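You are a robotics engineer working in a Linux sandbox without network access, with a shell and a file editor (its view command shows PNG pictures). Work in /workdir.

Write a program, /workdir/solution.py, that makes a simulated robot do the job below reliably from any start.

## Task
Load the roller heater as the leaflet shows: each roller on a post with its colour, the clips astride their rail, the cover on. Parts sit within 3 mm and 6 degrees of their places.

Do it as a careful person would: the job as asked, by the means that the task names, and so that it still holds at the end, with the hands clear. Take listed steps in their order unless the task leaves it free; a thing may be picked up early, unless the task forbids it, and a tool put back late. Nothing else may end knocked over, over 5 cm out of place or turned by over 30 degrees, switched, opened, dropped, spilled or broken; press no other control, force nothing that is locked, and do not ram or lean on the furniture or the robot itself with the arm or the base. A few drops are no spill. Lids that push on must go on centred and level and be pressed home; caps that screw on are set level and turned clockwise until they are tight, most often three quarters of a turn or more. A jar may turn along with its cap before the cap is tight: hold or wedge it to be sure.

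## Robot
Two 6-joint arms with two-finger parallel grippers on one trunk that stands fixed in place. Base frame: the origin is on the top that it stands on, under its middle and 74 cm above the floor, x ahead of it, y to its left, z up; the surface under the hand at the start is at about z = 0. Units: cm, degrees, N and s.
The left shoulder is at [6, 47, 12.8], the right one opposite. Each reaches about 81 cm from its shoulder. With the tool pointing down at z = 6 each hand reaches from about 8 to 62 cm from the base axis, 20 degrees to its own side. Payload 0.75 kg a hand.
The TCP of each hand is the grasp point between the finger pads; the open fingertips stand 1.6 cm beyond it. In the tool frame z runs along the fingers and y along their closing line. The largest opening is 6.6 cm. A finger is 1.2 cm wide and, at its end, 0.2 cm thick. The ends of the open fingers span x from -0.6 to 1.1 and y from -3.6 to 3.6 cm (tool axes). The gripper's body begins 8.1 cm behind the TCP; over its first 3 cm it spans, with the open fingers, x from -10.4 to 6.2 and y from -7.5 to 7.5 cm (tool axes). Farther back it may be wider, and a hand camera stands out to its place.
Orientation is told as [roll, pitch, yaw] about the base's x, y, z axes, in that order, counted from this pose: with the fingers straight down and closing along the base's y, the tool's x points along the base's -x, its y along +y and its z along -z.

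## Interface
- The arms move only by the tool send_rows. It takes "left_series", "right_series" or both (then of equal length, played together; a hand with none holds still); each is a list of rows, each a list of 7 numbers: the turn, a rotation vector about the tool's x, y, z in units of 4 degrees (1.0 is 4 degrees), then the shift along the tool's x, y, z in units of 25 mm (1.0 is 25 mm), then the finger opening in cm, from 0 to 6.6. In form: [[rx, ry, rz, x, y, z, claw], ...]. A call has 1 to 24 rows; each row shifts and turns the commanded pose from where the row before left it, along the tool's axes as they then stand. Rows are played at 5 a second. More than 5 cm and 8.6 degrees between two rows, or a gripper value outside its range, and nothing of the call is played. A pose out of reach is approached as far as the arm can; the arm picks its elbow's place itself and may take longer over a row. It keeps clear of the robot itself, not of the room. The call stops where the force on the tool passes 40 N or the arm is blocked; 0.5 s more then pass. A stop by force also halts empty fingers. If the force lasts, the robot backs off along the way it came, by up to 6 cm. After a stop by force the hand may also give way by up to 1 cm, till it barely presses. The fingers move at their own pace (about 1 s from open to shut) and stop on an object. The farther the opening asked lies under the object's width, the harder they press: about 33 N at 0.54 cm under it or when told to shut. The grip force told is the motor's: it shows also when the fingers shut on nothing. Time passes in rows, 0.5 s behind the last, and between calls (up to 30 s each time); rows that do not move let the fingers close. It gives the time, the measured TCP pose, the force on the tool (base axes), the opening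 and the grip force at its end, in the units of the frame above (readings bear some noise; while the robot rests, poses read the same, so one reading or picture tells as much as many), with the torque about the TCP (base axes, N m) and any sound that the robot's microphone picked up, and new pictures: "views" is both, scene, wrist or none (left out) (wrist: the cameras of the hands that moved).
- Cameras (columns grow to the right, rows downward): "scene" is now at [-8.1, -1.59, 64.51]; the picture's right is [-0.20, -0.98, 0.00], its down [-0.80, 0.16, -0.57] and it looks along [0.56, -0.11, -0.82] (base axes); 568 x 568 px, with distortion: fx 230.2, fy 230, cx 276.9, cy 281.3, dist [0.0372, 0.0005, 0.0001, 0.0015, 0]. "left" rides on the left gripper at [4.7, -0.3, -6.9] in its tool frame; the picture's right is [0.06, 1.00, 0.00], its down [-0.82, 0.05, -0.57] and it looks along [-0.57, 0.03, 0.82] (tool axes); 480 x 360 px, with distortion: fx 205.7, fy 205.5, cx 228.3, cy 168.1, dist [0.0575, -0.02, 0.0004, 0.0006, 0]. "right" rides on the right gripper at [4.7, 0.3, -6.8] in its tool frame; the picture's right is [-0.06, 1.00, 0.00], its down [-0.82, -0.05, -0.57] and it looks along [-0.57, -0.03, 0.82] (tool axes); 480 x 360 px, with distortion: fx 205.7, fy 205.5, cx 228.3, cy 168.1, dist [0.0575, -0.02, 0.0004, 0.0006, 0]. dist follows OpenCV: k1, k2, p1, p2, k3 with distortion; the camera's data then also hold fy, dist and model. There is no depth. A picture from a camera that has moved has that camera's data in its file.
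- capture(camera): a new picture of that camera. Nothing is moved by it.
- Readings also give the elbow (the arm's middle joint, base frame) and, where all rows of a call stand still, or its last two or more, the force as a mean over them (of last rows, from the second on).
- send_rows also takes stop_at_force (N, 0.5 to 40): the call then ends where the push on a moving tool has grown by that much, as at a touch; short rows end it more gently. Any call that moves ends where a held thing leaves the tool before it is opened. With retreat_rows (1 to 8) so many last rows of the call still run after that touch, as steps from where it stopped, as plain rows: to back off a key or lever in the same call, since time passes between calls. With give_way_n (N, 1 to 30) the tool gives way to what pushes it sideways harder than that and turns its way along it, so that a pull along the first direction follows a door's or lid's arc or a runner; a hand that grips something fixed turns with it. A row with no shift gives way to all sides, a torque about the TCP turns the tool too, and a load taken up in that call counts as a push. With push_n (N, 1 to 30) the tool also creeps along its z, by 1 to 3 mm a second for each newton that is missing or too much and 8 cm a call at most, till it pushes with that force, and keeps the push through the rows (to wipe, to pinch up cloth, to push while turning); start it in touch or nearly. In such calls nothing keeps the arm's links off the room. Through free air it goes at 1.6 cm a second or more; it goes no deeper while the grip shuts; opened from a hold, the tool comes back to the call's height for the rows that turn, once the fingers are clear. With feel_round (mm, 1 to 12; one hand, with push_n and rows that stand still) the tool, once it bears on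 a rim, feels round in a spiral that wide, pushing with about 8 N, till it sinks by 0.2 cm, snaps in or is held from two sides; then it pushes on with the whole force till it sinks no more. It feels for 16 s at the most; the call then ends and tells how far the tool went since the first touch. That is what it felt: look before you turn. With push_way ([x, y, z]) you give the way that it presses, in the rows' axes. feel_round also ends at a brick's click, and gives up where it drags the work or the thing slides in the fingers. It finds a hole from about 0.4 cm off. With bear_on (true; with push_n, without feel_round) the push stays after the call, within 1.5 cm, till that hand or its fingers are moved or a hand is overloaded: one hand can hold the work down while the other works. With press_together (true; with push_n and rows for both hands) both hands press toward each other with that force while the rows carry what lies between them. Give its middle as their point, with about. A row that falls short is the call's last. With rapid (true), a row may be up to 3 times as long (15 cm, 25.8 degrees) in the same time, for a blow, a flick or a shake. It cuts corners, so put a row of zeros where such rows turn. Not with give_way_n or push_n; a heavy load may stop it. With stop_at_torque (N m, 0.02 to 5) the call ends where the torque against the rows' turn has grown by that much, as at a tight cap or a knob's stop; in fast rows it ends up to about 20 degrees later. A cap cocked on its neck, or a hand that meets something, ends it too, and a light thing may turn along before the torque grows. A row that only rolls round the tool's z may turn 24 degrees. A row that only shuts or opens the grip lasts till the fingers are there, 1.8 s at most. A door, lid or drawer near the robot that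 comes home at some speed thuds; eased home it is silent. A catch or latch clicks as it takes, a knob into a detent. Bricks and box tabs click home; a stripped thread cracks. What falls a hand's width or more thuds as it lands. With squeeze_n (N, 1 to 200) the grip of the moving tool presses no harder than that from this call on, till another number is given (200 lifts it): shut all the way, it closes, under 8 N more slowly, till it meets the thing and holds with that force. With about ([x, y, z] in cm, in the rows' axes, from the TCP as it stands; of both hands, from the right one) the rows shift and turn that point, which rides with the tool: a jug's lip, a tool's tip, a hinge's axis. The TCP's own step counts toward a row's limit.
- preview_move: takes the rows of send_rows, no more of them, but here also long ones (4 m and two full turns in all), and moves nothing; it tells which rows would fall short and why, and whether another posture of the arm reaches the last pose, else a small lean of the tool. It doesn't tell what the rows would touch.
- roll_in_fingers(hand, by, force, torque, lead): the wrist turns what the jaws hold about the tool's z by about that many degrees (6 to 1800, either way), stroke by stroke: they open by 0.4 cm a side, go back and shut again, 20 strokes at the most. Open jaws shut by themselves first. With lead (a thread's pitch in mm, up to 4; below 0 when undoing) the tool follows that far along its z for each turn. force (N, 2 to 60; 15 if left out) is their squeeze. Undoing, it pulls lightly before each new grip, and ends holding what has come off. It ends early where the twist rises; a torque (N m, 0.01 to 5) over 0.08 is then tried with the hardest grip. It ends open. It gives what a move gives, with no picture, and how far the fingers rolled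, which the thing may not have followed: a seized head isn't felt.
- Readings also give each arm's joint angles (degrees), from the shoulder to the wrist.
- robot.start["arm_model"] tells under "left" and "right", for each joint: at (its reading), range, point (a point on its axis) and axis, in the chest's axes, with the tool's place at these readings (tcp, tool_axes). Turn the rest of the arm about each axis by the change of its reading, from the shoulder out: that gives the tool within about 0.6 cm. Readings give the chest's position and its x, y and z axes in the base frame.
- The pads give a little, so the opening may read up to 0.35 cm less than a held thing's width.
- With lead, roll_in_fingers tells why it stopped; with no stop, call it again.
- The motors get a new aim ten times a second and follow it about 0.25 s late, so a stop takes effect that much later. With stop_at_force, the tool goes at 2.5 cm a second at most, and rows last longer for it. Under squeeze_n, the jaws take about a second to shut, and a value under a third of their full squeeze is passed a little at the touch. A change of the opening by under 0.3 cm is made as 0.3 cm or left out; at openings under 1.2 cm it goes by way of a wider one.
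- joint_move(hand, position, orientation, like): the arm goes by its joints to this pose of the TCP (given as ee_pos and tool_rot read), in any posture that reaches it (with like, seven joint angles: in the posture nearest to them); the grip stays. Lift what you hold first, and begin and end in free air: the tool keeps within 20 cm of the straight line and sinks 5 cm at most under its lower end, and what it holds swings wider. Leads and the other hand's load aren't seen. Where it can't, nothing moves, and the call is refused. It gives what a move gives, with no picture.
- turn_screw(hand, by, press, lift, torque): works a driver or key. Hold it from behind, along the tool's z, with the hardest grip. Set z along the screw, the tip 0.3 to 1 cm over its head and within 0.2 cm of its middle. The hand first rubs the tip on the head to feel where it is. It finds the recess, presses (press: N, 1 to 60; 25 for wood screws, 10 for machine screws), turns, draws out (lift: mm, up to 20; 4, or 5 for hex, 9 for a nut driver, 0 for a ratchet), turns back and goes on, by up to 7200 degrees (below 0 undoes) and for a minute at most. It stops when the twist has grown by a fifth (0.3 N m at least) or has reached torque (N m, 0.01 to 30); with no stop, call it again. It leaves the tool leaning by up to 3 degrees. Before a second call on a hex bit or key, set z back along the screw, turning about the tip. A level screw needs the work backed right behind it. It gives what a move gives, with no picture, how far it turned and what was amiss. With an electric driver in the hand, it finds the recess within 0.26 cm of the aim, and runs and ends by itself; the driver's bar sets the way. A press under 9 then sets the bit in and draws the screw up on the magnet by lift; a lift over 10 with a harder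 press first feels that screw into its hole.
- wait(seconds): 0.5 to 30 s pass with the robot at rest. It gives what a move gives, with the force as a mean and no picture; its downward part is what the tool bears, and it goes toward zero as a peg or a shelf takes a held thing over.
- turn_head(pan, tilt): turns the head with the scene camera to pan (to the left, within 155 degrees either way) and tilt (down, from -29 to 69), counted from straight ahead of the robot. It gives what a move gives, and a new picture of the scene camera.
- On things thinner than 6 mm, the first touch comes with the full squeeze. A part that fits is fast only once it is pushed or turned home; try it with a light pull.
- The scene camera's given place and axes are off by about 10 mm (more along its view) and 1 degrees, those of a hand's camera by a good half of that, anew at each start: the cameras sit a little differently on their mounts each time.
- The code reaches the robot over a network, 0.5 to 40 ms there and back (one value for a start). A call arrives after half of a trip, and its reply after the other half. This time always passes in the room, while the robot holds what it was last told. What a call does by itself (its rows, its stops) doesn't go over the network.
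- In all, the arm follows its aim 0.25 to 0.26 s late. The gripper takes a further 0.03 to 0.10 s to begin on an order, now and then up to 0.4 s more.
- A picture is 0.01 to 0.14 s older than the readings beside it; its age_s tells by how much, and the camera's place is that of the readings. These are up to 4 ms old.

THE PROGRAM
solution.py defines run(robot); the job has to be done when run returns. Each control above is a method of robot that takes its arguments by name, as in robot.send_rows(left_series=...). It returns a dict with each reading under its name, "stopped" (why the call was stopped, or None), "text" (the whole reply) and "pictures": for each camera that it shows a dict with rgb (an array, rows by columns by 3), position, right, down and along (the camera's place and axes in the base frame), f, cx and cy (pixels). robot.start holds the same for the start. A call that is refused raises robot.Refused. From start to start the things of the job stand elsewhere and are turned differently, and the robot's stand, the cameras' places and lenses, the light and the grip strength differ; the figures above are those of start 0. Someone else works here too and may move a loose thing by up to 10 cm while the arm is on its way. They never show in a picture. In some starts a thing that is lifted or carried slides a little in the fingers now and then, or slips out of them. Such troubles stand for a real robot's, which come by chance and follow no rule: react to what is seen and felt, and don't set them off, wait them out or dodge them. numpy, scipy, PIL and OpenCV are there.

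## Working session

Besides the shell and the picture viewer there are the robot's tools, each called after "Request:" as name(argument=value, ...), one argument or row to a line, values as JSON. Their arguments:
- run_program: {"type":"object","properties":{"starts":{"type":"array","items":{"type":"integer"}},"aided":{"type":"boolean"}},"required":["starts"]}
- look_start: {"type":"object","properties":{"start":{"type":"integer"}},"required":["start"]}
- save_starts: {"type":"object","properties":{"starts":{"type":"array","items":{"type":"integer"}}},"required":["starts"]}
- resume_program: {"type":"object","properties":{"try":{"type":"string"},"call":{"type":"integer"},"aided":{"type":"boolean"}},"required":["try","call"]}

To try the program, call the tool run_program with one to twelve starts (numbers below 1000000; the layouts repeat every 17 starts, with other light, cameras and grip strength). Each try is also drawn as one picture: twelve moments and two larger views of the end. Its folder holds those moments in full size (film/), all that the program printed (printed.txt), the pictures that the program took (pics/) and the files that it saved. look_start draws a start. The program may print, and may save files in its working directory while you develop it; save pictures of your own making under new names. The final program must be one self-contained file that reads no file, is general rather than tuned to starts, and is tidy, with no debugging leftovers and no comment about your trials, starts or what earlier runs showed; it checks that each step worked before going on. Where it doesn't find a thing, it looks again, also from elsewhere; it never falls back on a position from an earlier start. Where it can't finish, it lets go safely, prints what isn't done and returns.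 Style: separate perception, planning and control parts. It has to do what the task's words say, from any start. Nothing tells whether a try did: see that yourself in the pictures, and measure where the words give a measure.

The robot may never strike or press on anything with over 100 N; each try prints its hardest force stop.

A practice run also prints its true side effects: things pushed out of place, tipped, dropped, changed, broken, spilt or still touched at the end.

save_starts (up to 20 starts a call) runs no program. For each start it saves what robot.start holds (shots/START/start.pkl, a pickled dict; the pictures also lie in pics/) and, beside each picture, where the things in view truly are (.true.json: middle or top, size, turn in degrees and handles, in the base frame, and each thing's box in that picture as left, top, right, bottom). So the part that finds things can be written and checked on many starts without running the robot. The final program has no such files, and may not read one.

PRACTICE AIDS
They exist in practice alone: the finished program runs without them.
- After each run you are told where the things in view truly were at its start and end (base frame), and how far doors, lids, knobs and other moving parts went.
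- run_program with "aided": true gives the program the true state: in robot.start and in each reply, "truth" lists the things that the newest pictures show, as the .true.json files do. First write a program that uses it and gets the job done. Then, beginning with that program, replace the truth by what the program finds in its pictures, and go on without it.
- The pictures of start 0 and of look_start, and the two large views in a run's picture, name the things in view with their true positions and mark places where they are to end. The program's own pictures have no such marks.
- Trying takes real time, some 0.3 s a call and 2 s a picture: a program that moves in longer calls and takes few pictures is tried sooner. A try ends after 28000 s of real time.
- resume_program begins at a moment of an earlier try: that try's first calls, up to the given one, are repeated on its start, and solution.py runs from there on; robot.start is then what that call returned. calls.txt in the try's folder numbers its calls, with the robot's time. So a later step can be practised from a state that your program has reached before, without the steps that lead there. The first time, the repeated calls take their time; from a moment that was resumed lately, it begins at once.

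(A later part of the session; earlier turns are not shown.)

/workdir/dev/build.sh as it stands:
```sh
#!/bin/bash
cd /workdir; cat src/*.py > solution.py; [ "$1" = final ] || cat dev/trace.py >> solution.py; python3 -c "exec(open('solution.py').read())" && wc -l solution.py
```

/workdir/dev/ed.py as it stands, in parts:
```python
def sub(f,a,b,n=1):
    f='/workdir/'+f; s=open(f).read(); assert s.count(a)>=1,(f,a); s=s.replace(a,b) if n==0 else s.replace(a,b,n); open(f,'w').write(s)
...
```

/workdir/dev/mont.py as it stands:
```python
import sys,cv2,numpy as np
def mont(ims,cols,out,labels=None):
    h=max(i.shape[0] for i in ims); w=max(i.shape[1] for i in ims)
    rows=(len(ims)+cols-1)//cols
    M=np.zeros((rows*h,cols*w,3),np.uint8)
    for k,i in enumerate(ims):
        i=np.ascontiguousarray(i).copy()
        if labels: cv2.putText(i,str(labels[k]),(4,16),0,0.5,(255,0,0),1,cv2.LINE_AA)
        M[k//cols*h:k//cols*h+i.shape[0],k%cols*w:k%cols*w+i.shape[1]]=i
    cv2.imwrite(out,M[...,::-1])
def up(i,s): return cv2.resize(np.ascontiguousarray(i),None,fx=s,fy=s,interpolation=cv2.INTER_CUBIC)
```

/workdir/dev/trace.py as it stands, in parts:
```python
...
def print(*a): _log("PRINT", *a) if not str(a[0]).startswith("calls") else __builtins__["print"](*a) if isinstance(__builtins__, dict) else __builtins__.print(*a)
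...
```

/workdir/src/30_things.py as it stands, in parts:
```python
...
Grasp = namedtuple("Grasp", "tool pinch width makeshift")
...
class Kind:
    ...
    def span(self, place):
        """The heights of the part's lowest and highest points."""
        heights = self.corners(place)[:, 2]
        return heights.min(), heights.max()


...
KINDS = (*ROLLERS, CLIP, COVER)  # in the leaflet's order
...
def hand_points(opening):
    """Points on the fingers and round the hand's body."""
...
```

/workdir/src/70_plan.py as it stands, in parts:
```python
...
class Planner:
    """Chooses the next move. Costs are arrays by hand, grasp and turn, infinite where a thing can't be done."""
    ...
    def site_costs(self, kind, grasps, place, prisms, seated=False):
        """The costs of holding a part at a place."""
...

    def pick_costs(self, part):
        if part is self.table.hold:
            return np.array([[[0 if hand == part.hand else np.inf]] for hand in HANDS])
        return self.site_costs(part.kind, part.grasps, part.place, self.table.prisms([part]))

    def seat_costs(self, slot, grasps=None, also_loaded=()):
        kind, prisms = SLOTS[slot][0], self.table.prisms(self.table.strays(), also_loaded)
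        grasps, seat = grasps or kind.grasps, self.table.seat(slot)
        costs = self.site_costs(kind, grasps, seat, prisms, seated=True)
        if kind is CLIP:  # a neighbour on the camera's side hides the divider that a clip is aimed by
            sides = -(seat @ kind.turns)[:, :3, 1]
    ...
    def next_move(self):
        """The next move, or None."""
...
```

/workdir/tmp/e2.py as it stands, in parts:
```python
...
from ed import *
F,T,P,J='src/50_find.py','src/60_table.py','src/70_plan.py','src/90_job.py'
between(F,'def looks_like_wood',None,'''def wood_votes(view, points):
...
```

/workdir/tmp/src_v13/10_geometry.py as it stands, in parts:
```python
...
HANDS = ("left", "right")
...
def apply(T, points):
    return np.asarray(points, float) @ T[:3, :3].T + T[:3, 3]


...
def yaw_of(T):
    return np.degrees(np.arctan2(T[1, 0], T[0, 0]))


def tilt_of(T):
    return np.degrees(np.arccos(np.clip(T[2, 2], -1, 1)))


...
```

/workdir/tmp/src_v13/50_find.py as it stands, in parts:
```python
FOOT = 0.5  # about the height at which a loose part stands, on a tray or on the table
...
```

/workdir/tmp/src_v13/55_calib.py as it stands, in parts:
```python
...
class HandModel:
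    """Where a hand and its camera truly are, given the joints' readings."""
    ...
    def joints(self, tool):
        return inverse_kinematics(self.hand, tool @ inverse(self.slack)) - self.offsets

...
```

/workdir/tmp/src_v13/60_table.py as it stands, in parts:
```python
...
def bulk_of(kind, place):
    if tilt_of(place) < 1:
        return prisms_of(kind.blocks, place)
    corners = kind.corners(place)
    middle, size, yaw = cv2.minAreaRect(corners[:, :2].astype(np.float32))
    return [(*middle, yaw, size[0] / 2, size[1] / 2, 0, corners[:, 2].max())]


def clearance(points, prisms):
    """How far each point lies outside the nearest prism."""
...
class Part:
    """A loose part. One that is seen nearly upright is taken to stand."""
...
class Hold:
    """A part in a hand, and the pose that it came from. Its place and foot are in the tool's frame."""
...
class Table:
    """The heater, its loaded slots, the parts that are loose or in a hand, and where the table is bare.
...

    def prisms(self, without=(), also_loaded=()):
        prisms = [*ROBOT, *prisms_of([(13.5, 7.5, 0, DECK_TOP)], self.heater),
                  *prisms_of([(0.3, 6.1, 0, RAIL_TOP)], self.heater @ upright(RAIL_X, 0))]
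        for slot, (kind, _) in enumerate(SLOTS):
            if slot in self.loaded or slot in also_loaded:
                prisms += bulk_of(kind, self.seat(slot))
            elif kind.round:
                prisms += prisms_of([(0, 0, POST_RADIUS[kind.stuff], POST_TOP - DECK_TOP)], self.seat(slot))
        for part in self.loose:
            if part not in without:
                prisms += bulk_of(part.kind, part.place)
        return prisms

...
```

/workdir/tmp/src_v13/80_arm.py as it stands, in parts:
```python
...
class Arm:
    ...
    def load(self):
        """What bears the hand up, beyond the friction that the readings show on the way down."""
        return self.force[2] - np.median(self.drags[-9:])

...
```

View /workdir/tmp/a.png

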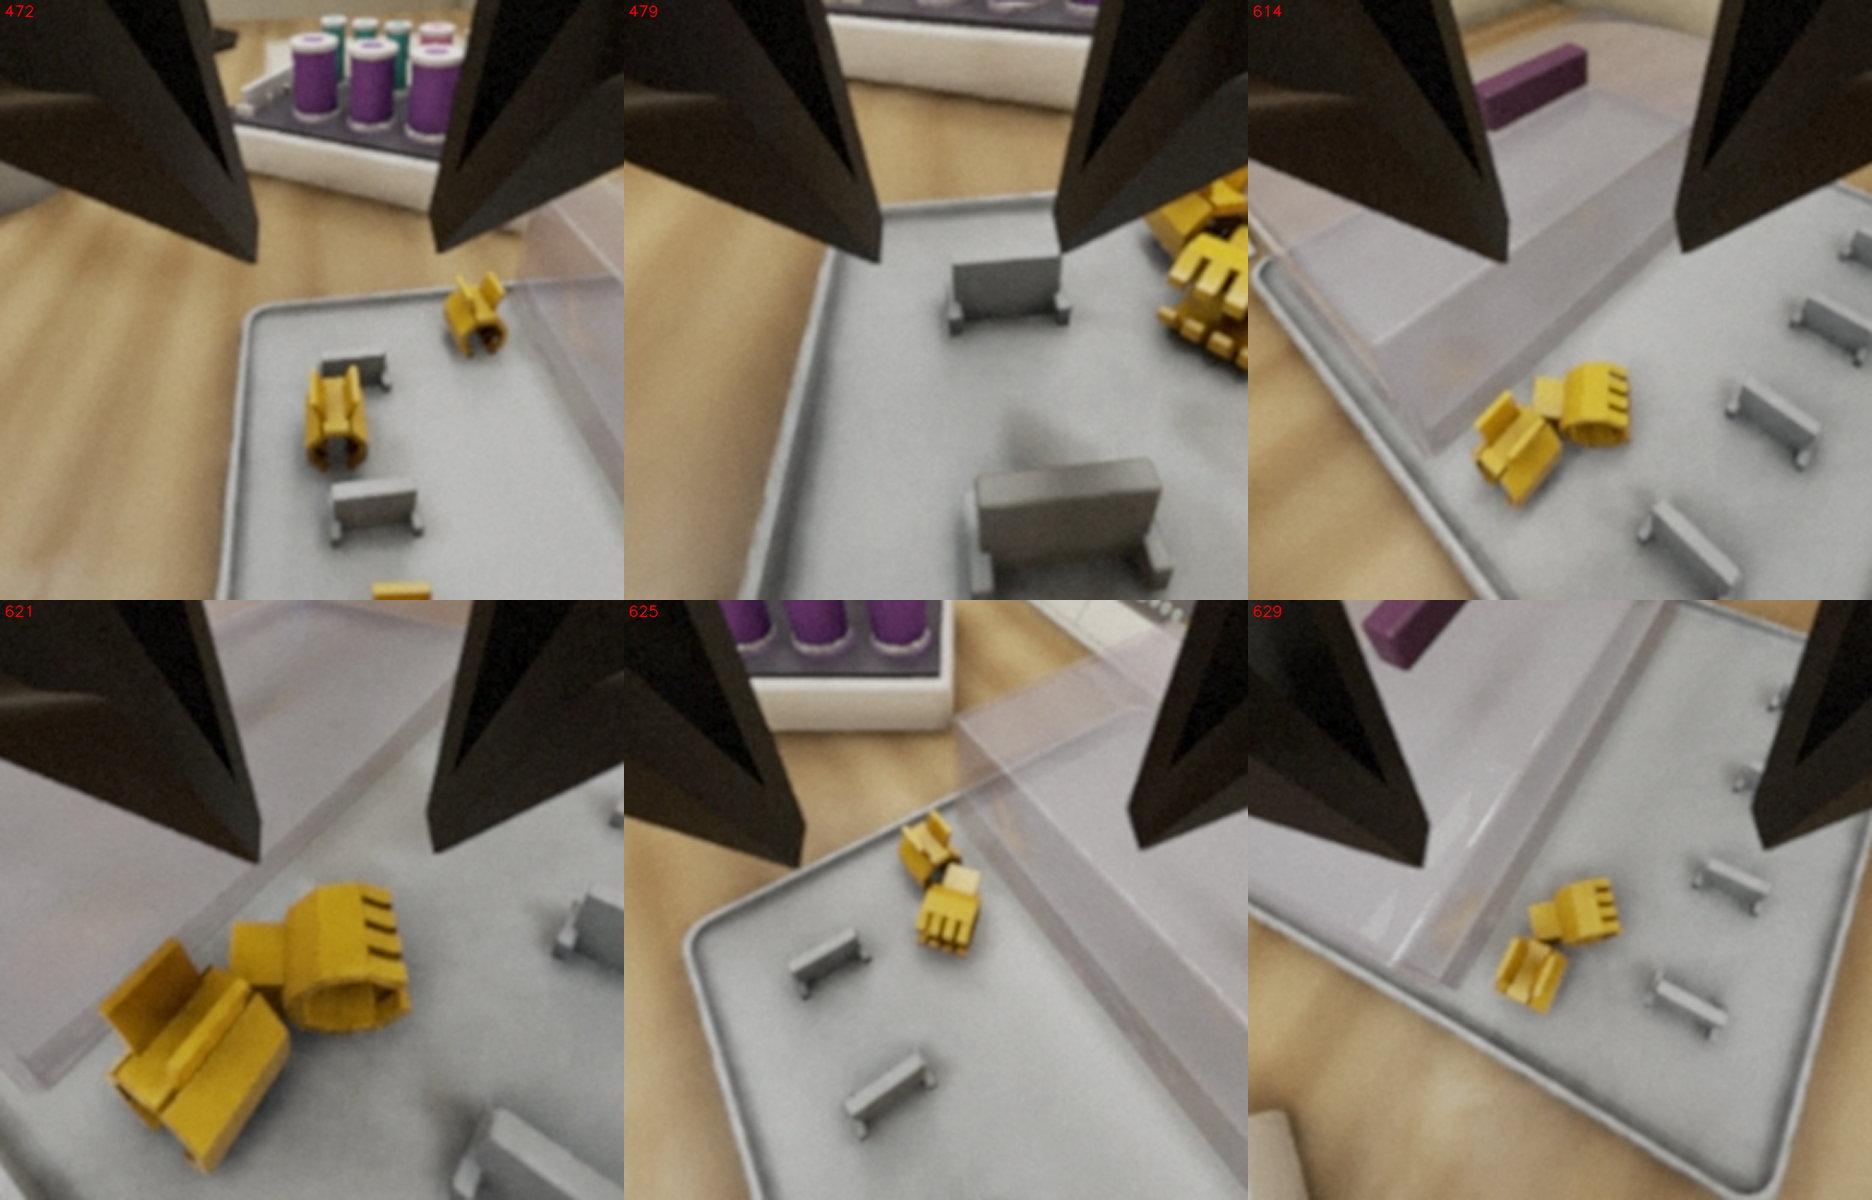

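```bash
cd /workdir && cat dev/replay.py | head -80; cat dev/mkresume.py; cat dev/grab.py; cat dev/load.py
```

```text
"""replay a run offline: R=Replay(run); R.go() runs the current sources against the logged replies"""
import pickle,glob,numpy as np,cv2,os
class End(BaseException): pass
def calls(run):
    start,C=pickle.load(open(f'/workdir/runs/{run}/calls.pkl','rb')); return start,C
import functools
@functools.lru_cache(None)
def numbers(run):
    have=sorted({int(os.path.basename(f).split('_')[0]) for f in glob.glob(f'/workdir/runs/{run}/pics/*.png')})
    ks=[k+1 for k,(n,kw,r) in enumerate(calls(run)[1]) if not isinstance(r,str) and r['pictures']]
    return dict(zip(ks[::-1],have[::-1]))
def withpics(run,k,rep):
    k=numbers(run).get(k,0)
    if not k and not glob.glob(f'/workdir/runs/{run}/pics/000_*.png'): return rep
    rep=dict(rep); rep['pictures']={c:{**p,'rgb':np.ascontiguousarray(cv2.imread(f'/workdir/runs/{run}/pics/{k:03d}_{c}.png')[...,::-1])} for c,p in rep['pictures'].items()}; return rep
class Fake:
    class Refused(Exception): pass
    def __init__(s,run,upto=None):
        s.run=run; st,s.C=calls(run); s.start=withpics(run,0,st); s.k=0; s.upto=upto or len(s.C)
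    def __getattr__(s,name):
        def call(**kw):
            if s.k>=s.upto: raise End
            n,k,rep=s.C[s.k]; s.k+=1
            if n!=name: print('diverged at',s.k); raise End
            if isinstance(rep,str): raise s.Refused(rep)
            return withpics(s.run,s.k,rep)
        return call
def replay(run,upto=None,patch=None):
    """runs the run's own solution.py; returns its globals (with _FITS and JOB)"""
    G={'_KEEP':True}; exec(compile(open(f'/workdir/runs/{run}/solution.py').read(),'sol','exec'),G)
    G['_wrap'](G['Job'],'__init__',lambda o,s,*a: G.__setitem__('JOB',s))
    G['_VIEWS']={}
    G['_wrap'](G['Arm'],'look',lambda o,s: G['_VIEWS'].__setitem__(len(G['_CALLS']),(o,s.tool,s.width,s.hand)))
    if patch: patch(G)
    try: G['run'](Fake(run,upto))
    except End: pass
    return G
"""mkresume.py run call [python to edit st]: build a solution.py that carries the job's state at the last step boundary up to that call"""
import sys,os,pickle,base64,zlib,copy; sys.path.insert(0,'/workdir/dev')
import replay, numpy as np
run,upto=sys.argv[1],int(sys.argv[2]); f=f'/workdir/tmp/state2_{run}_{upto}.pkl'
if not os.path.exists(f):
    S={}
    def patch(G):
        def snap(job,*a):
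            sc=getattr(job,'scout',job)
            if getattr(job,'unchecked',None): return
            t=job.table; K=G['KINDS']; st=dict(k=len(G['_CALLS']),heater=t.heater,loaded=t.loaded,bare=t.bare,out=sc.out,loose=[(K.index(p.kind),p.place,p.doubt) for p in t.loose],
                hold=t.hold and (K.index(t.hold.kind),t.hold.hand,tuple(t.hold.grasp),t.hold.origin),lost=getattr(t,'lost',None) and (K.index(t.lost[0]),t.lost[1]))
            for h,a in sc.arms.items():
                st[h]={k:getattr(a,k) for k in('command','goal','heading','opening')}; st[h+'m']={k:v for k,v in vars(a.model).items()}
            S['s']=copy.deepcopy(st)
        G['_wrap'](G['Job'],'advance',before=snap)
    replay.replay(run,upto,patch); pickle.dump(S['s'],open(f,'wb'))
st=pickle.load(open(f,'rb')); os.system('/workdir/dev/build.sh')
if len(sys.argv)>3: exec(sys.argv[3])
open('/workdir/solution.py','a').write('_STATE = %r\n'%base64.b64encode(zlib.compress(pickle.dumps(st))).decode()); print('resume at call',st['k'],'loaded',sorted(st['loaded']))
"""grab.py run upto name: pickle the arguments of every call of a finder up to that call"""
import sys,pickle; sys.path.insert(0,'/workdir/dev')
import replay
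run,upto,name=sys.argv[1],int(sys.argv[2]),sys.argv[3]
def patch(G):
    shapes={}
    hs=G['heater_shape']
    def hs2(loaded=frozenset()):
        s=hs(loaded); shapes[id(s)]=(s,loaded); return s
    G['heater_shape']=hs2
    def conv(x):
        if isinstance(x,G['View']): return ('View',{k:v for k,v in vars(x).items() if k!='maps'})
        if isinstance(x,G['Kind']): return ('Kind',G['KINDS'].index(x))
        if isinstance(x,G['Shape']):
            for i,k in enumerate(G['KINDS']):
                if k.shape is x: return ('KShape',i)
            return ('Heater',shapes[id(x)][1])
        return [conv(y) for y in x] if isinstance(x,(list,tuple)) else x
    def before(*a):
        k=len(G['_CALLS']); pickle.dump(conv(a),open(f'/workdir/tmp/args_{run}_{k}.pkl','wb')); print('saved',k,flush=True)
    G['_wrap'](G,name,before=before)
replay.replay(run,upto,patch)
"""exec all source parts into one namespace"""
import glob, pickle, json, time, sys, numpy as np
for _f in sorted(glob.glob('/workdir/src/*.py')): exec(compile(open(_f).read(),_f,'exec'),globals())
from mont import *
np.set_printoptions(precision=3,suppress=True,linewidth=200)
def log(run): return pickle.load(open(f'/workdir/runs/{run}/log.pkl','rb'))
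def shot(s): return pickle.load(open(f'/workdir/shots/{s}/start.pkl','rb'))
def truth(s): return json.load(open(f'/workdir/shots/{s}/pics/000_scene.true.json'))['things']
def drawfit(fits,s=2,flip=True,gamma=.75,blind=True):
    fits=fits if isinstance(fits,(list,tuple)) else [fits]
    v=fits[0].view if isinstance(fits[0],Fit) else fits[0]; im=255*(v.rgb/255)**gamma
    if blind: im=im*(1-.3*v.blind[...,None])+.3*v.blind[...,None]*np.array([0,0,255])
    im=cv2.resize(im.astype(np.uint8),None,fx=s,fy=s,interpolation=cv2.INTER_CUBIC)
    for f in fits:
        if not isinstance(f,Fit): continue
        i,px,o=f.visible_edges(); m=dict(zip(f.index,f.misses()[0]))
        for k,p in zip(i,px):
            c=(255,255,0) if k not in m else (0,255,0) if abs(m[k])<1 else (255,0,0)
            cv2.circle(im,tuple((((p+.5)*s-.5)*16).astype(int)),18,c,-1,cv2.LINE_AA,4)
    return np.ascontiguousarray(im[::-1,::-1]) if flip else im
def crop(im,c,r):
    c=np.array(c).astype(int); return cv2.copyMakeBorder(im,r,r,r,r,0)[max(c[1],0):max(c[1],0)+2*r,max(c[0],0):max(c[0],0)+2*r]
def bundle(build,G,obs,fixed=(),reaches=(6,5,4,3,3,2.5,2.5,2.5),damp=30.):
    """obs: list of [view,pose,doubt,extra]; build(G,extra)->shape"""
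    names=[k for k in G if k not in fixed]; T0=[o[1] for o in obs]; G0=dict(G)
    for R in reaches:
        A=np.eye(len(names))*damp;b=damp*np.array([G[k]-G0[k] for k in names]); keep=[];rs=[]; cache={}
        for o,t0 in zip(obs,T0):
            v,T,D,ex=o
            if ex not in cache: cache[ex]=[build(G,ex)]+[build({**G,k:G[k]+1e-5},ex) for k in names]
            f=Fit.__new__(Fit); f.view=v; f.shape=cache[ex][0]; f.pose=T; f.others=(); f.find_edges(R); r,J=f.misses(); Jg=[]
            for s in cache[ex][1:]: f.shape=s; Jg.append((f.misses()[0]-r)/1e-5)
            Jg=np.array(Jg).T; W=1/(1+(r/(R/4))**2)/.5**2; P=np.linalg.inv(D)
            Hi=np.linalg.inv(J.T@(J*W[:,None])+P); gp=J.T@(W*r)+P@to_twist(inverse(t0)@T); Xm=J.T@(Jg*W[:,None])
            A+=Jg.T@(Jg*W[:,None])-Xm.T@Hi@Xm; b+=Jg.T@(W*r)-Xm.T@Hi@gp; keep.append((Hi,Xm,gp)); rs.append(np.median(np.abs(r)))
        d=-np.linalg.solve(A,b)
        for k,e in zip(names,d): G[k]+=e
        for o,(Hi,Xm,gp) in zip(obs,keep): o[1]=o[1]@from_twist(-Hi@(gp+Xm@d))
    print('res',np.array(rs).round(2)); print({k:round(float(x),3) for k,x in G.items()}); print('sd',dict(zip(names,np.sqrt(np.diag(np.linalg.inv(A))).round(3).tolist())))
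    return G
def darkblind(v,thr=60):
    m=(cv2.GaussianBlur(v.rgb.max(2),(0,0),1)<thr).astype(np.uint8); m=cv2.morphologyEx(m,cv2.MORPH_OPEN,np.ones((7,7)))
    n,l,st,_=cv2.connectedComponentsWithStats(m); m=np.isin(l,[k for k in range(1,n) if st[k,4]>6000])
    v.blind[cv2.dilate(m.astype(np.uint8),np.ones((7,7)))>0]=1; return v
def rawview(r,h,d=(3,.8)): p=r['pictures'][h]; return View(p,read_camera_pose(p),spread(*d))
def zoom(f,size=300,pad=.75):
    im=drawfit(f,4,flip=False); px=(f.view.project(apply(f.pose,f.shape.points))+.5)*4; c=(px.min(0)+px.max(0))/2; r=int(min(700,np.ptp(px,axis=0).max()*pad))
    return np.ascontiguousarray(cv2.resize(crop(im,np.clip(c,0,[im.shape[1]-1,im.shape[0]-1]),r),(size,size),interpolation=cv2.INTER_AREA)[::-1,::-1])
def args(run,k):
    def back(x):
        if isinstance(x,tuple):
            if x[0]=='View': v=View.__new__(View); v.__dict__.update(x[1]); v.maps={}; return v
            return KINDS[x[1]] if x[0]=='Kind' else KINDS[x[1]].shape if x[0]=='KShape' else heater_shape(x[1])
        return [back(y) for y in x] if isinstance(x,list) else x
    return back(pickle.load(open(f'/workdir/tmp/args_{run}_{k}.pkl','rb')))
```

```bash
cd /workdir && time python3 dev/mkresume.py 045_start132 631 2>&1 | tail -1; dev/build.sh; cat > tmp/st.py <<'E'
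import sys; sys.path.insert(0,'/workdir/dev')
from load import *
def state(run,upto):
    st=pickle.load(open(f'/workdir/tmp/state2_{run}_{upto}.pkl','rb'))
    t=Table(); t.heater,t.loaded,t.bare=st['heater'],st['loaded'],st['bare']
    t.loose=[Part(KINDS[k],p,d) for k,p,d in st['loose']]
    if st['hold']: k,h,g,o=st['hold']; t.hold=Hold(KINDS[k],h,Grasp(*g),o)
    M={}
    for h in HANDS: M[h]=HandModel.__new__(HandModel); M[h].__dict__.update(st[h+'m'])
    return st,t,Planner(M,t)
E
cat > tmp/p1.py <<'E'
from st import *
st,t,P=state('045_start132',631)
print(st['k'])
for p in t.loose:
    c=P.pick_costs(p); print(p.kind.name,p.middle,tilt_of(p.place),yaw_of(p.place),c.min(), np.unravel_index(c.argmin(),c.shape))
print(P.next_move())
E
cd tmp && python3 p1.py
```

```text
resume at call 631 loaded [0, 1, 2, 3, 4, 5, 6, 7, 8, 9, 10, 11]
2320 solution.py
631
cover [ 43.398 -33.059   9.595] 0.0 89.53282606762096 0.16753840424998917 (np.int64(1), np.int64(0), np.int64(0))
clip [ 33.06  -21.707   2.436] 0.0 3.046158389701126 inf (np.int64(0), np.int64(0), np.int64(0))
clip [ 32.575 -24.892   1.601] 96.69189023271417 -122.77236572507452 inf (np.int64(0), np.int64(0), np.int64(0))
None
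real	1m1.846s
user	1m6.247s
sys	0m1.467s
```

```bash
cd /workdir/tmp && cat > p2.py <<'E'
from st import *
st,t,P=state('045_start132',631)
for part in t.loose[1:]:
    kind=part.kind; prisms=t.prisms([part]); place=part.place; bottom=kind.span(place)[0]
    print(part.middle,'bottom',bottom)
    res=[]
    for gi,g in enumerate(part.grasps):
        for ti,T in enumerate(kind.turns):
            tool=place@T@g.tool
            tilt=np.degrees(np.arccos(-tool[2,2])); cant=np.degrees(np.arccos(abs(tool[2,1])))
            if tilt<60 and cant>55:
                out=[]
                for margin in (1.8,1.0):
                    pts=apply(tool,hand_points(g.width+margin))
                    gaps=[clearance(pts,[p]).min() for p in prisms]
                    k=int(np.argmin(gaps)); out+=[round(gaps[k],2),np.round(prisms[k][:2],1).tolist(),round(pts[:,2].min()+.3-min(bottom,FOOT),2)]
                res.append((out[0],gi,ti,round(tilt),out))
    for r in sorted(res,key=lambda r:-r[0])[:8]: print(r)
E
python3 p2.py
```

```text
[ 33.06  -21.707   2.436] bottom 0.5000000000000002
(np.float64(-0.56), 62, 1, 45, [np.float64(-0.56), [43.4, -33.1], np.float64(1.13), np.float64(-0.49), [43.4, -33.1], np.float64(1.13)])
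(np.float64(-0.69), 3, 1, 24, [np.float64(-0.69), [43.4, -33.1], np.float64(2.67), np.float64(-0.42), [43.4, -33.1], np.float64(2.67)])
(np.float64(-0.72), 2, 1, 16, [np.float64(-0.72), [43.4, -33.1], np.float64(2.68), np.float64(-0.54), [43.4, -33.1], np.float64(2.68)])
(np.float64(-0.74), 19, 1, 25, [np.float64(-0.74), [32.6, -24.9], np.float64(1.86), np.float64(-0.45), [32.6, -24.9], np.float64(1.86)])
(np.float64(-0.74), 24, 0, 25, [np.float64(-0.74), [32.6, -24.9], np.float64(1.83), np.float64(-0.5), [32.6, -24.9], np.float64(1.83)])
(np.float64(-0.75), 0, 0, 0, [np.float64(-0.75), [43.4, -33.1], np.float64(2.77), np.float64(-0.53), [43.4, -33.1], np.float64(2.77)])
(np.float64(-0.75), 1, 1, 8, [np.float64(-0.75), [43.4, -33.1], np.float64(2.71), np.float64(-0.54), [43.4, -33.1], np.float64(2.71)])
(np.float64(-0.76), 20, 1, 15, [np.float64(-0.76), [32.6, -24.9], np.float64(1.9), np.float64(-0.52), [32.6, -24.9], np.float64(1.9)])
[ 32.575 -24.892   1.601] bottom 0.2926312364821573
(np.float64(-0.12), 34, 0, 28, [np.float64(-0.12), [33.1, -21.7], np.float64(0.76), np.float64(-0.06), [33.1, -21.7], np.float64(0.77)])
(np.float64(-0.13), 10, 1, 18, [np.float64(-0.13), [33.1, -21.7], np.float64(0.83), np.float64(-0.04), [33.1, -21.7], np.float64(0.84)])
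(np.float64(-0.15), 35, 0, 38, [np.float64(-0.15), [33.1, -21.7], np.float64(0.73), np.float64(-0.06), [33.1, -21.7], np.float64(0.75)])
(np.float64(-0.15), 37, 0, 58, [np.float64(-0.15), [33.1, -21.7], np.float64(0.61), np.float64(-0.07), [33.1, -21.7], np.float64(0.61)])
(np.float64(-0.16), 36, 0, 48, [np.float64(-0.16), [33.1, -21.7], np.float64(0.73), np.float64(-0.08), [33.1, -21.7], np.float64(0.75)])
(np.float64(-0.17), 9, 1, 28, [np.float64(-0.17), [33.1, -21.7], np.float64(0.79), np.float64(-0.08), [33.1, -21.7], np.float64(0.81)])
(np.float64(-0.18), 6, 1, 58, [np.float64(-0.18), [33.1, -21.7], np.float64(-2.88), np.float64(-0.1), [33.1, -21.7], np.float64(-2.88)])
(np.float64(-0.19), 7, 1, 48, [np.float64(-0.19), [33.1, -21.7], np.float64(-0.28), np.float64(-0.1), [33.1, -21.7], np.float64(-0.28)])
```

```bash
cd /workdir/tmp && cat > p3.py <<'E'
from st import *
st,t,P=state('045_start132',631)
part=t.loose[2]; kind=part.kind; place=part.place; prisms=t.prisms([part])
for gi,g in enumerate(part.grasps):
  for ti,T in enumerate(kind.turns):
    tool=place@T@g.tool
    tilt=np.degrees(np.arccos(-tool[2,2])); cant=np.degrees(np.arccos(abs(tool[2,1])))
    if tilt<60 and cant>55:
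        pts=apply(tool,hand_points(g.width+1.8)); gaps=[clearance(pts,[p]).min() for p in prisms]; k=int(np.argmin(gaps))
        print(gi,ti,round(tilt),'gap',round(gaps[k],2),np.round(prisms[k][:2],1),'floor',round(pts[:,2].min(),2),P.models['right'].joints(tool).round(0),P.models['left'].joints(tool).round(0))
E
python3 p3.py
```

```text
6 1 58 gap -0.18 [ 33.1 -21.7] floor -2.89 [  43.    9.  158. -183.   46.    0.] [-83.  79.  11.  58. 116.  69.]
7 1 48 gap -0.19 [ 33.1 -21.7] floor -0.29 [  43.    2.  154. -181.   24.   -2.] [-81.  77.  11.  49. 112.  67.]
8 1 38 gap -0.19 [ 33.1 -21.7] floor 0.77 [  43.   -1.  148. -165.    5.  -18.] [-80.  75.  11.  40. 109.  67.]
9 1 28 gap -0.17 [ 33.1 -21.7] floor 0.78 [  43.   -1.  141.  -15.   11. -167.] [-78.  74.  11.  31. 106.  66.]
10 1 18 gap -0.13 [ 33.1 -21.7] floor 0.82 [  43.    2.  133.   -9.   26. -173.] [-76.  73.  11.  22. 102.  67.]
11 1 9 gap -0.82 [ 43.4 -33.1] floor 0.88 [  43.    6.  125.   -8.   40. -174.] [-73.  72.  11.  13.  99.  67.]
12 1 3 gap -1.57 [ 43.4 -33.1] floor 0.92 [  43.   11.  117.   -7.   53. -175.] [-71.  72.  11.   3.  95.  69.]
13 1 12 gap -2.12 [ 43.4 -33.1] floor 0.84 [  43.   17.  108.   -6.   65. -175.] [-68.  72.  11.  -7.  92.  71.]
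14 1 22 gap -2.8 [ 43.4 -33.1] floor 0.78 [  43.   24.  100.   -6.   77. -175.] [-66.  72.  11. -17.  89.  74.]
15 1 32 gap -3.4 [ 43.4 -33.1] floor 0.74 [  43.   31.   91.   -6.   89. -176.] [-63.  74.  11. -27.  87.  77.]
16 1 42 gap -3.8 [ 43.4 -33.1] floor 0.72 [  43.   38.   83.   -6.  100. -176.] [-61.  75.  11. -37.  85.  80.]
17 1 52 gap -4.09 [ 43.4 -33.1] floor 0.73 [  43.   45.   75.   -6.  111. -176.] [-59.  77.  11. -47.  84.  84.]
26 0 52 gap -4.3 [ 43.4 -33.1] floor -1.17 [ 43.  47.  73.  -6. 111.   4.] [-58.  78.  11. -48.  85. -95.]
27 0 42 gap -4.06 [ 43.4 -33.1] floor 0.77 [ 43.  40.  81.  -6. 100.   4.] [-60.  76.  11. -37.  86. -99.]
28 0 32 gap -3.69 [ 43.4 -33.1] floor 0.78 [43. 33. 89. -6. 89.  5.] [ -62.   74.   11.  -27.   88. -102.]
29 0 22 gap -2.96 [ 43.4 -33.1] floor 0.81 [43. 26. 98. -6. 78.  5.] [ -65.   73.   11.  -17.   90. -106.]
30 0 12 gap -2.21 [ 43.4 -33.1] floor 0.85 [ 44.  19. 106.  -7.  66.   5.] [ -68.   72.   11.   -7.   93. -108.]
31 0 3 gap -1.6 [ 43.4 -33.1] floor 0.92 [ 44.  13. 115.  -7.  54.   6.] [ -70.   72.   11.    3.   96. -110.]
32 0 9 gap -1.15 [ 43.4 -33.1] floor 0.87 [ 44.   7. 123.  -8.  41.   7.] [ -73.   72.   11.   12.   99. -112.]
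33 0 18 gap -0.35 [ 43.4 -33.1] floor 0.8 [ 44.   3. 131. -10.  27.   8.] [ -75.   73.   11.   22.  103. -113.]
34 0 28 gap -0.12 [ 33.1 -21.7] floor 0.75 [ 44.  -0. 139. -16.  13.  15.] [ -77.   74.   11.   31.  106. -113.]
35 0 38 gap -0.15 [ 33.1 -21.7] floor 0.73 [  44.   -1.  146. -145.    4.  144.] [ -79.   75.   11.   40.  110. -113.]
36 0 48 gap -0.16 [ 33.1 -21.7] floor 0.72 [  44.    1.  153. -178.   21.  176.] [ -81.   77.   11.   49.  113. -112.]
37 0 58 gap -0.15 [ 33.1 -21.7] floor 0.6 [  44.    7.  157. -181.   42.  179.] [ -82.   79.   11.   58.  116. -110.]
```

```bash
cd /workdir && python3 - <<'E'
import sys; sys.path.insert(0,'dev')
from ed import *
sub('src/60_table.py',"""    def prisms(self, without=(), also_loaded=()):
""","""    def prisms(self, without=(), also_loaded=(), leeway=0.0):
        \"\"\"What a hand has to keep clear of. Loose parts count as smaller by the leeway.\"\"\"
""")
sub('src/60_table.py',"""                prisms += bulk_of(part.kind, part.place)
""","""                prisms += [(*plan, radius - leeway, top) for *plan, radius, top in bulk_of(part.kind, part.place)]
""")
sub('src/70_plan.py',"""    def pick_costs(self, part):
        if part is self.table.hold:
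            return np.array([[[0 if hand == part.hand else np.inf]] for hand in HANDS])
        return self.site_costs(part.kind, part.grasps, part.place, self.table.prisms([part]))
""","""    def pick_costs(self, part):
        \"\"\"The costs of picking a part. If it is hemmed in, the hand may ease its loose neighbours aside.\"\"\"
        if part is self.table.hold:
            return np.array([[[0 if hand == part.hand else np.inf]] for hand in HANDS])
        for leeway in (0.0, 0.5, 1.0):
            costs = self.site_costs(part.kind, part.grasps, part.place, self.table.prisms([part], leeway=leeway))
            if np.isfinite(costs).any():
                break
        return costs + 20 * leeway
""")
E
cd tmp && cat >> p1.py <<'E'
m=P.next_move(); print(m.cost,m.part.middle,[g is m.grasp for g in m.part.grasps].index(True),m.slot,m.place[:3,3])
E
python3 p1.py | cut -c1-150 | grep -v '^ '
```

```text
631
cover [ 43.398 -33.059   9.595] 0.0 89.53282606762096 0.16753840424998917 (np.int64(1), np.int64(0), np.int64(0))
clip [ 33.06  -21.707   2.436] 0.0 3.046158389701126 14.242749930716531 (np.int64(1), np.int64(3), np.int64(1))
clip [ 32.575 -24.892   1.601] 96.69189023271417 -122.77236572507452 12.784610915870019 (np.int64(1), np.int64(33), np.int64(0))
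Move(cost=np.float64(16.816245430446607), hand='right', part=<load.Part object at 0x7fdde62c4050>, grasp=Grasp(tool=array([[-0.   , -1.   ,  0.   ,  0
16.816245430446607 [ 33.06  -21.707   2.436] 3 12 [10.4  1.5  5. ]
```

```bash
cd /workdir && python3 dev/mkresume.py 045_start132 631 2>&1 | tail -1
```

```text
resume at call 631 loaded [0, 1, 2, 3, 4, 5, 6, 7, 8, 9, 10, 11]
```

Request:
resume_program(
  try="045_start132",
  call=631,
)

```text
start 132: the program ran to its end; ended at 1216 s after 269 calls; force stops 0; side effects: none; picture: runs/046_start132/film.png
truly, at the start (base frame, cm): roller heater middle [32.7, 0.8, 4.8], turned 148.0 degrees; large roller middle [46.1, 33.2, 3.7], turned -39.0 degrees; large roller middle [40.3, 22.5, 3.7], turned 6.0 degrees; large roller middle [32.8, 29.0, 3.7], turned -90.0 degrees; large roller middle [26.3, 36.5, 3.7], turned -90.0 degrees; medium roller middle [49.4, 26.3, 3.7], turned 44.0 degrees; medium roller middle [35.8, 37.0, 3.7], turned -90.0 degrees; medium roller middle [24.3, 18.0, 3.7], turned -179.0 degrees; small roller middle [40.8, 40.3, 3.7], turned -95.0 degrees; small roller middle [47.0, 18.6, 3.7], turned 167.0 degrees; small roller middle [23.3, 26.2, 3.7], turned -173.0 degrees; roller clip middle [25.7, -26.4, 2.5], turned -2.0 degrees; roller clip middle [33.3, -21.5, 2.5], turned 4.0 degrees; roller clip middle [26.9, -33.9, 2.5], turned -94.0 degrees; roller clip middle [23.9, -42.9, 2.5], turned -45.0 degrees; clear roller cover middle [43.4, -32.5, 5.7], turned -90.0 degrees
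truly, at the end (base frame, cm): roller heater middle [32.7, 0.8, 4.8], turned 147.0 degrees; large roller middle [31.0, -2.2, 8.1], turned -40.0 degrees; large roller middle [26.8, 0.4, 8.1], turned -37.0 degrees; large roller middle [39.4, -7.6, 8.1], turned 131.0 degrees; large roller middle [35.2, -4.9, 8.1], turned 180.0 degrees; medium roller middle [40.5, 0.3, 8.1], turned 11.0 degrees; medium roller middle [37.2, 2.4, 8.1], turned -173.0 degrees; medium roller middle [43.7, -1.6, 8.1], turned -175.0 degrees; small roller middle [34.4, 4.2, 8.1], turned -115.0 degrees; small roller middle [29.0, 7.6, 8.1], turned 176.0 degrees; small roller middle [31.7, 5.9, 8.1], turned 164.0 degrees; roller clip middle [23.2, 5.2, 6.9], turned -33.0 degrees; roller clip middle [28.1, -9.7, 1.2], turned 139.0 degrees; roller clip middle [24.8, 7.7, 6.9], turned 147.0 degrees; roller clip middle [26.3, 10.2, 6.9], turned -33.0 degrees; clear roller cover middle [43.9, -32.5, 5.7], turned -92.0 degrees
calls 269 | 9 SETBACK the fingers did not get down to the clip | 31 SETBACK the fingers did not get down to the clip | 72 SETBACK a clip is not where it was | 83 SETBACK a clip has moved | 183 SETBACK the fingers did not get down to the clip | 203 SETBACK the fingers did not get down to the clip | 224 SETBACK the fingers did not get down to the clip | 245 SETBACK the fingers did not get down to the clip | 266 SETBACK the fingers did not get down to the clip
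```

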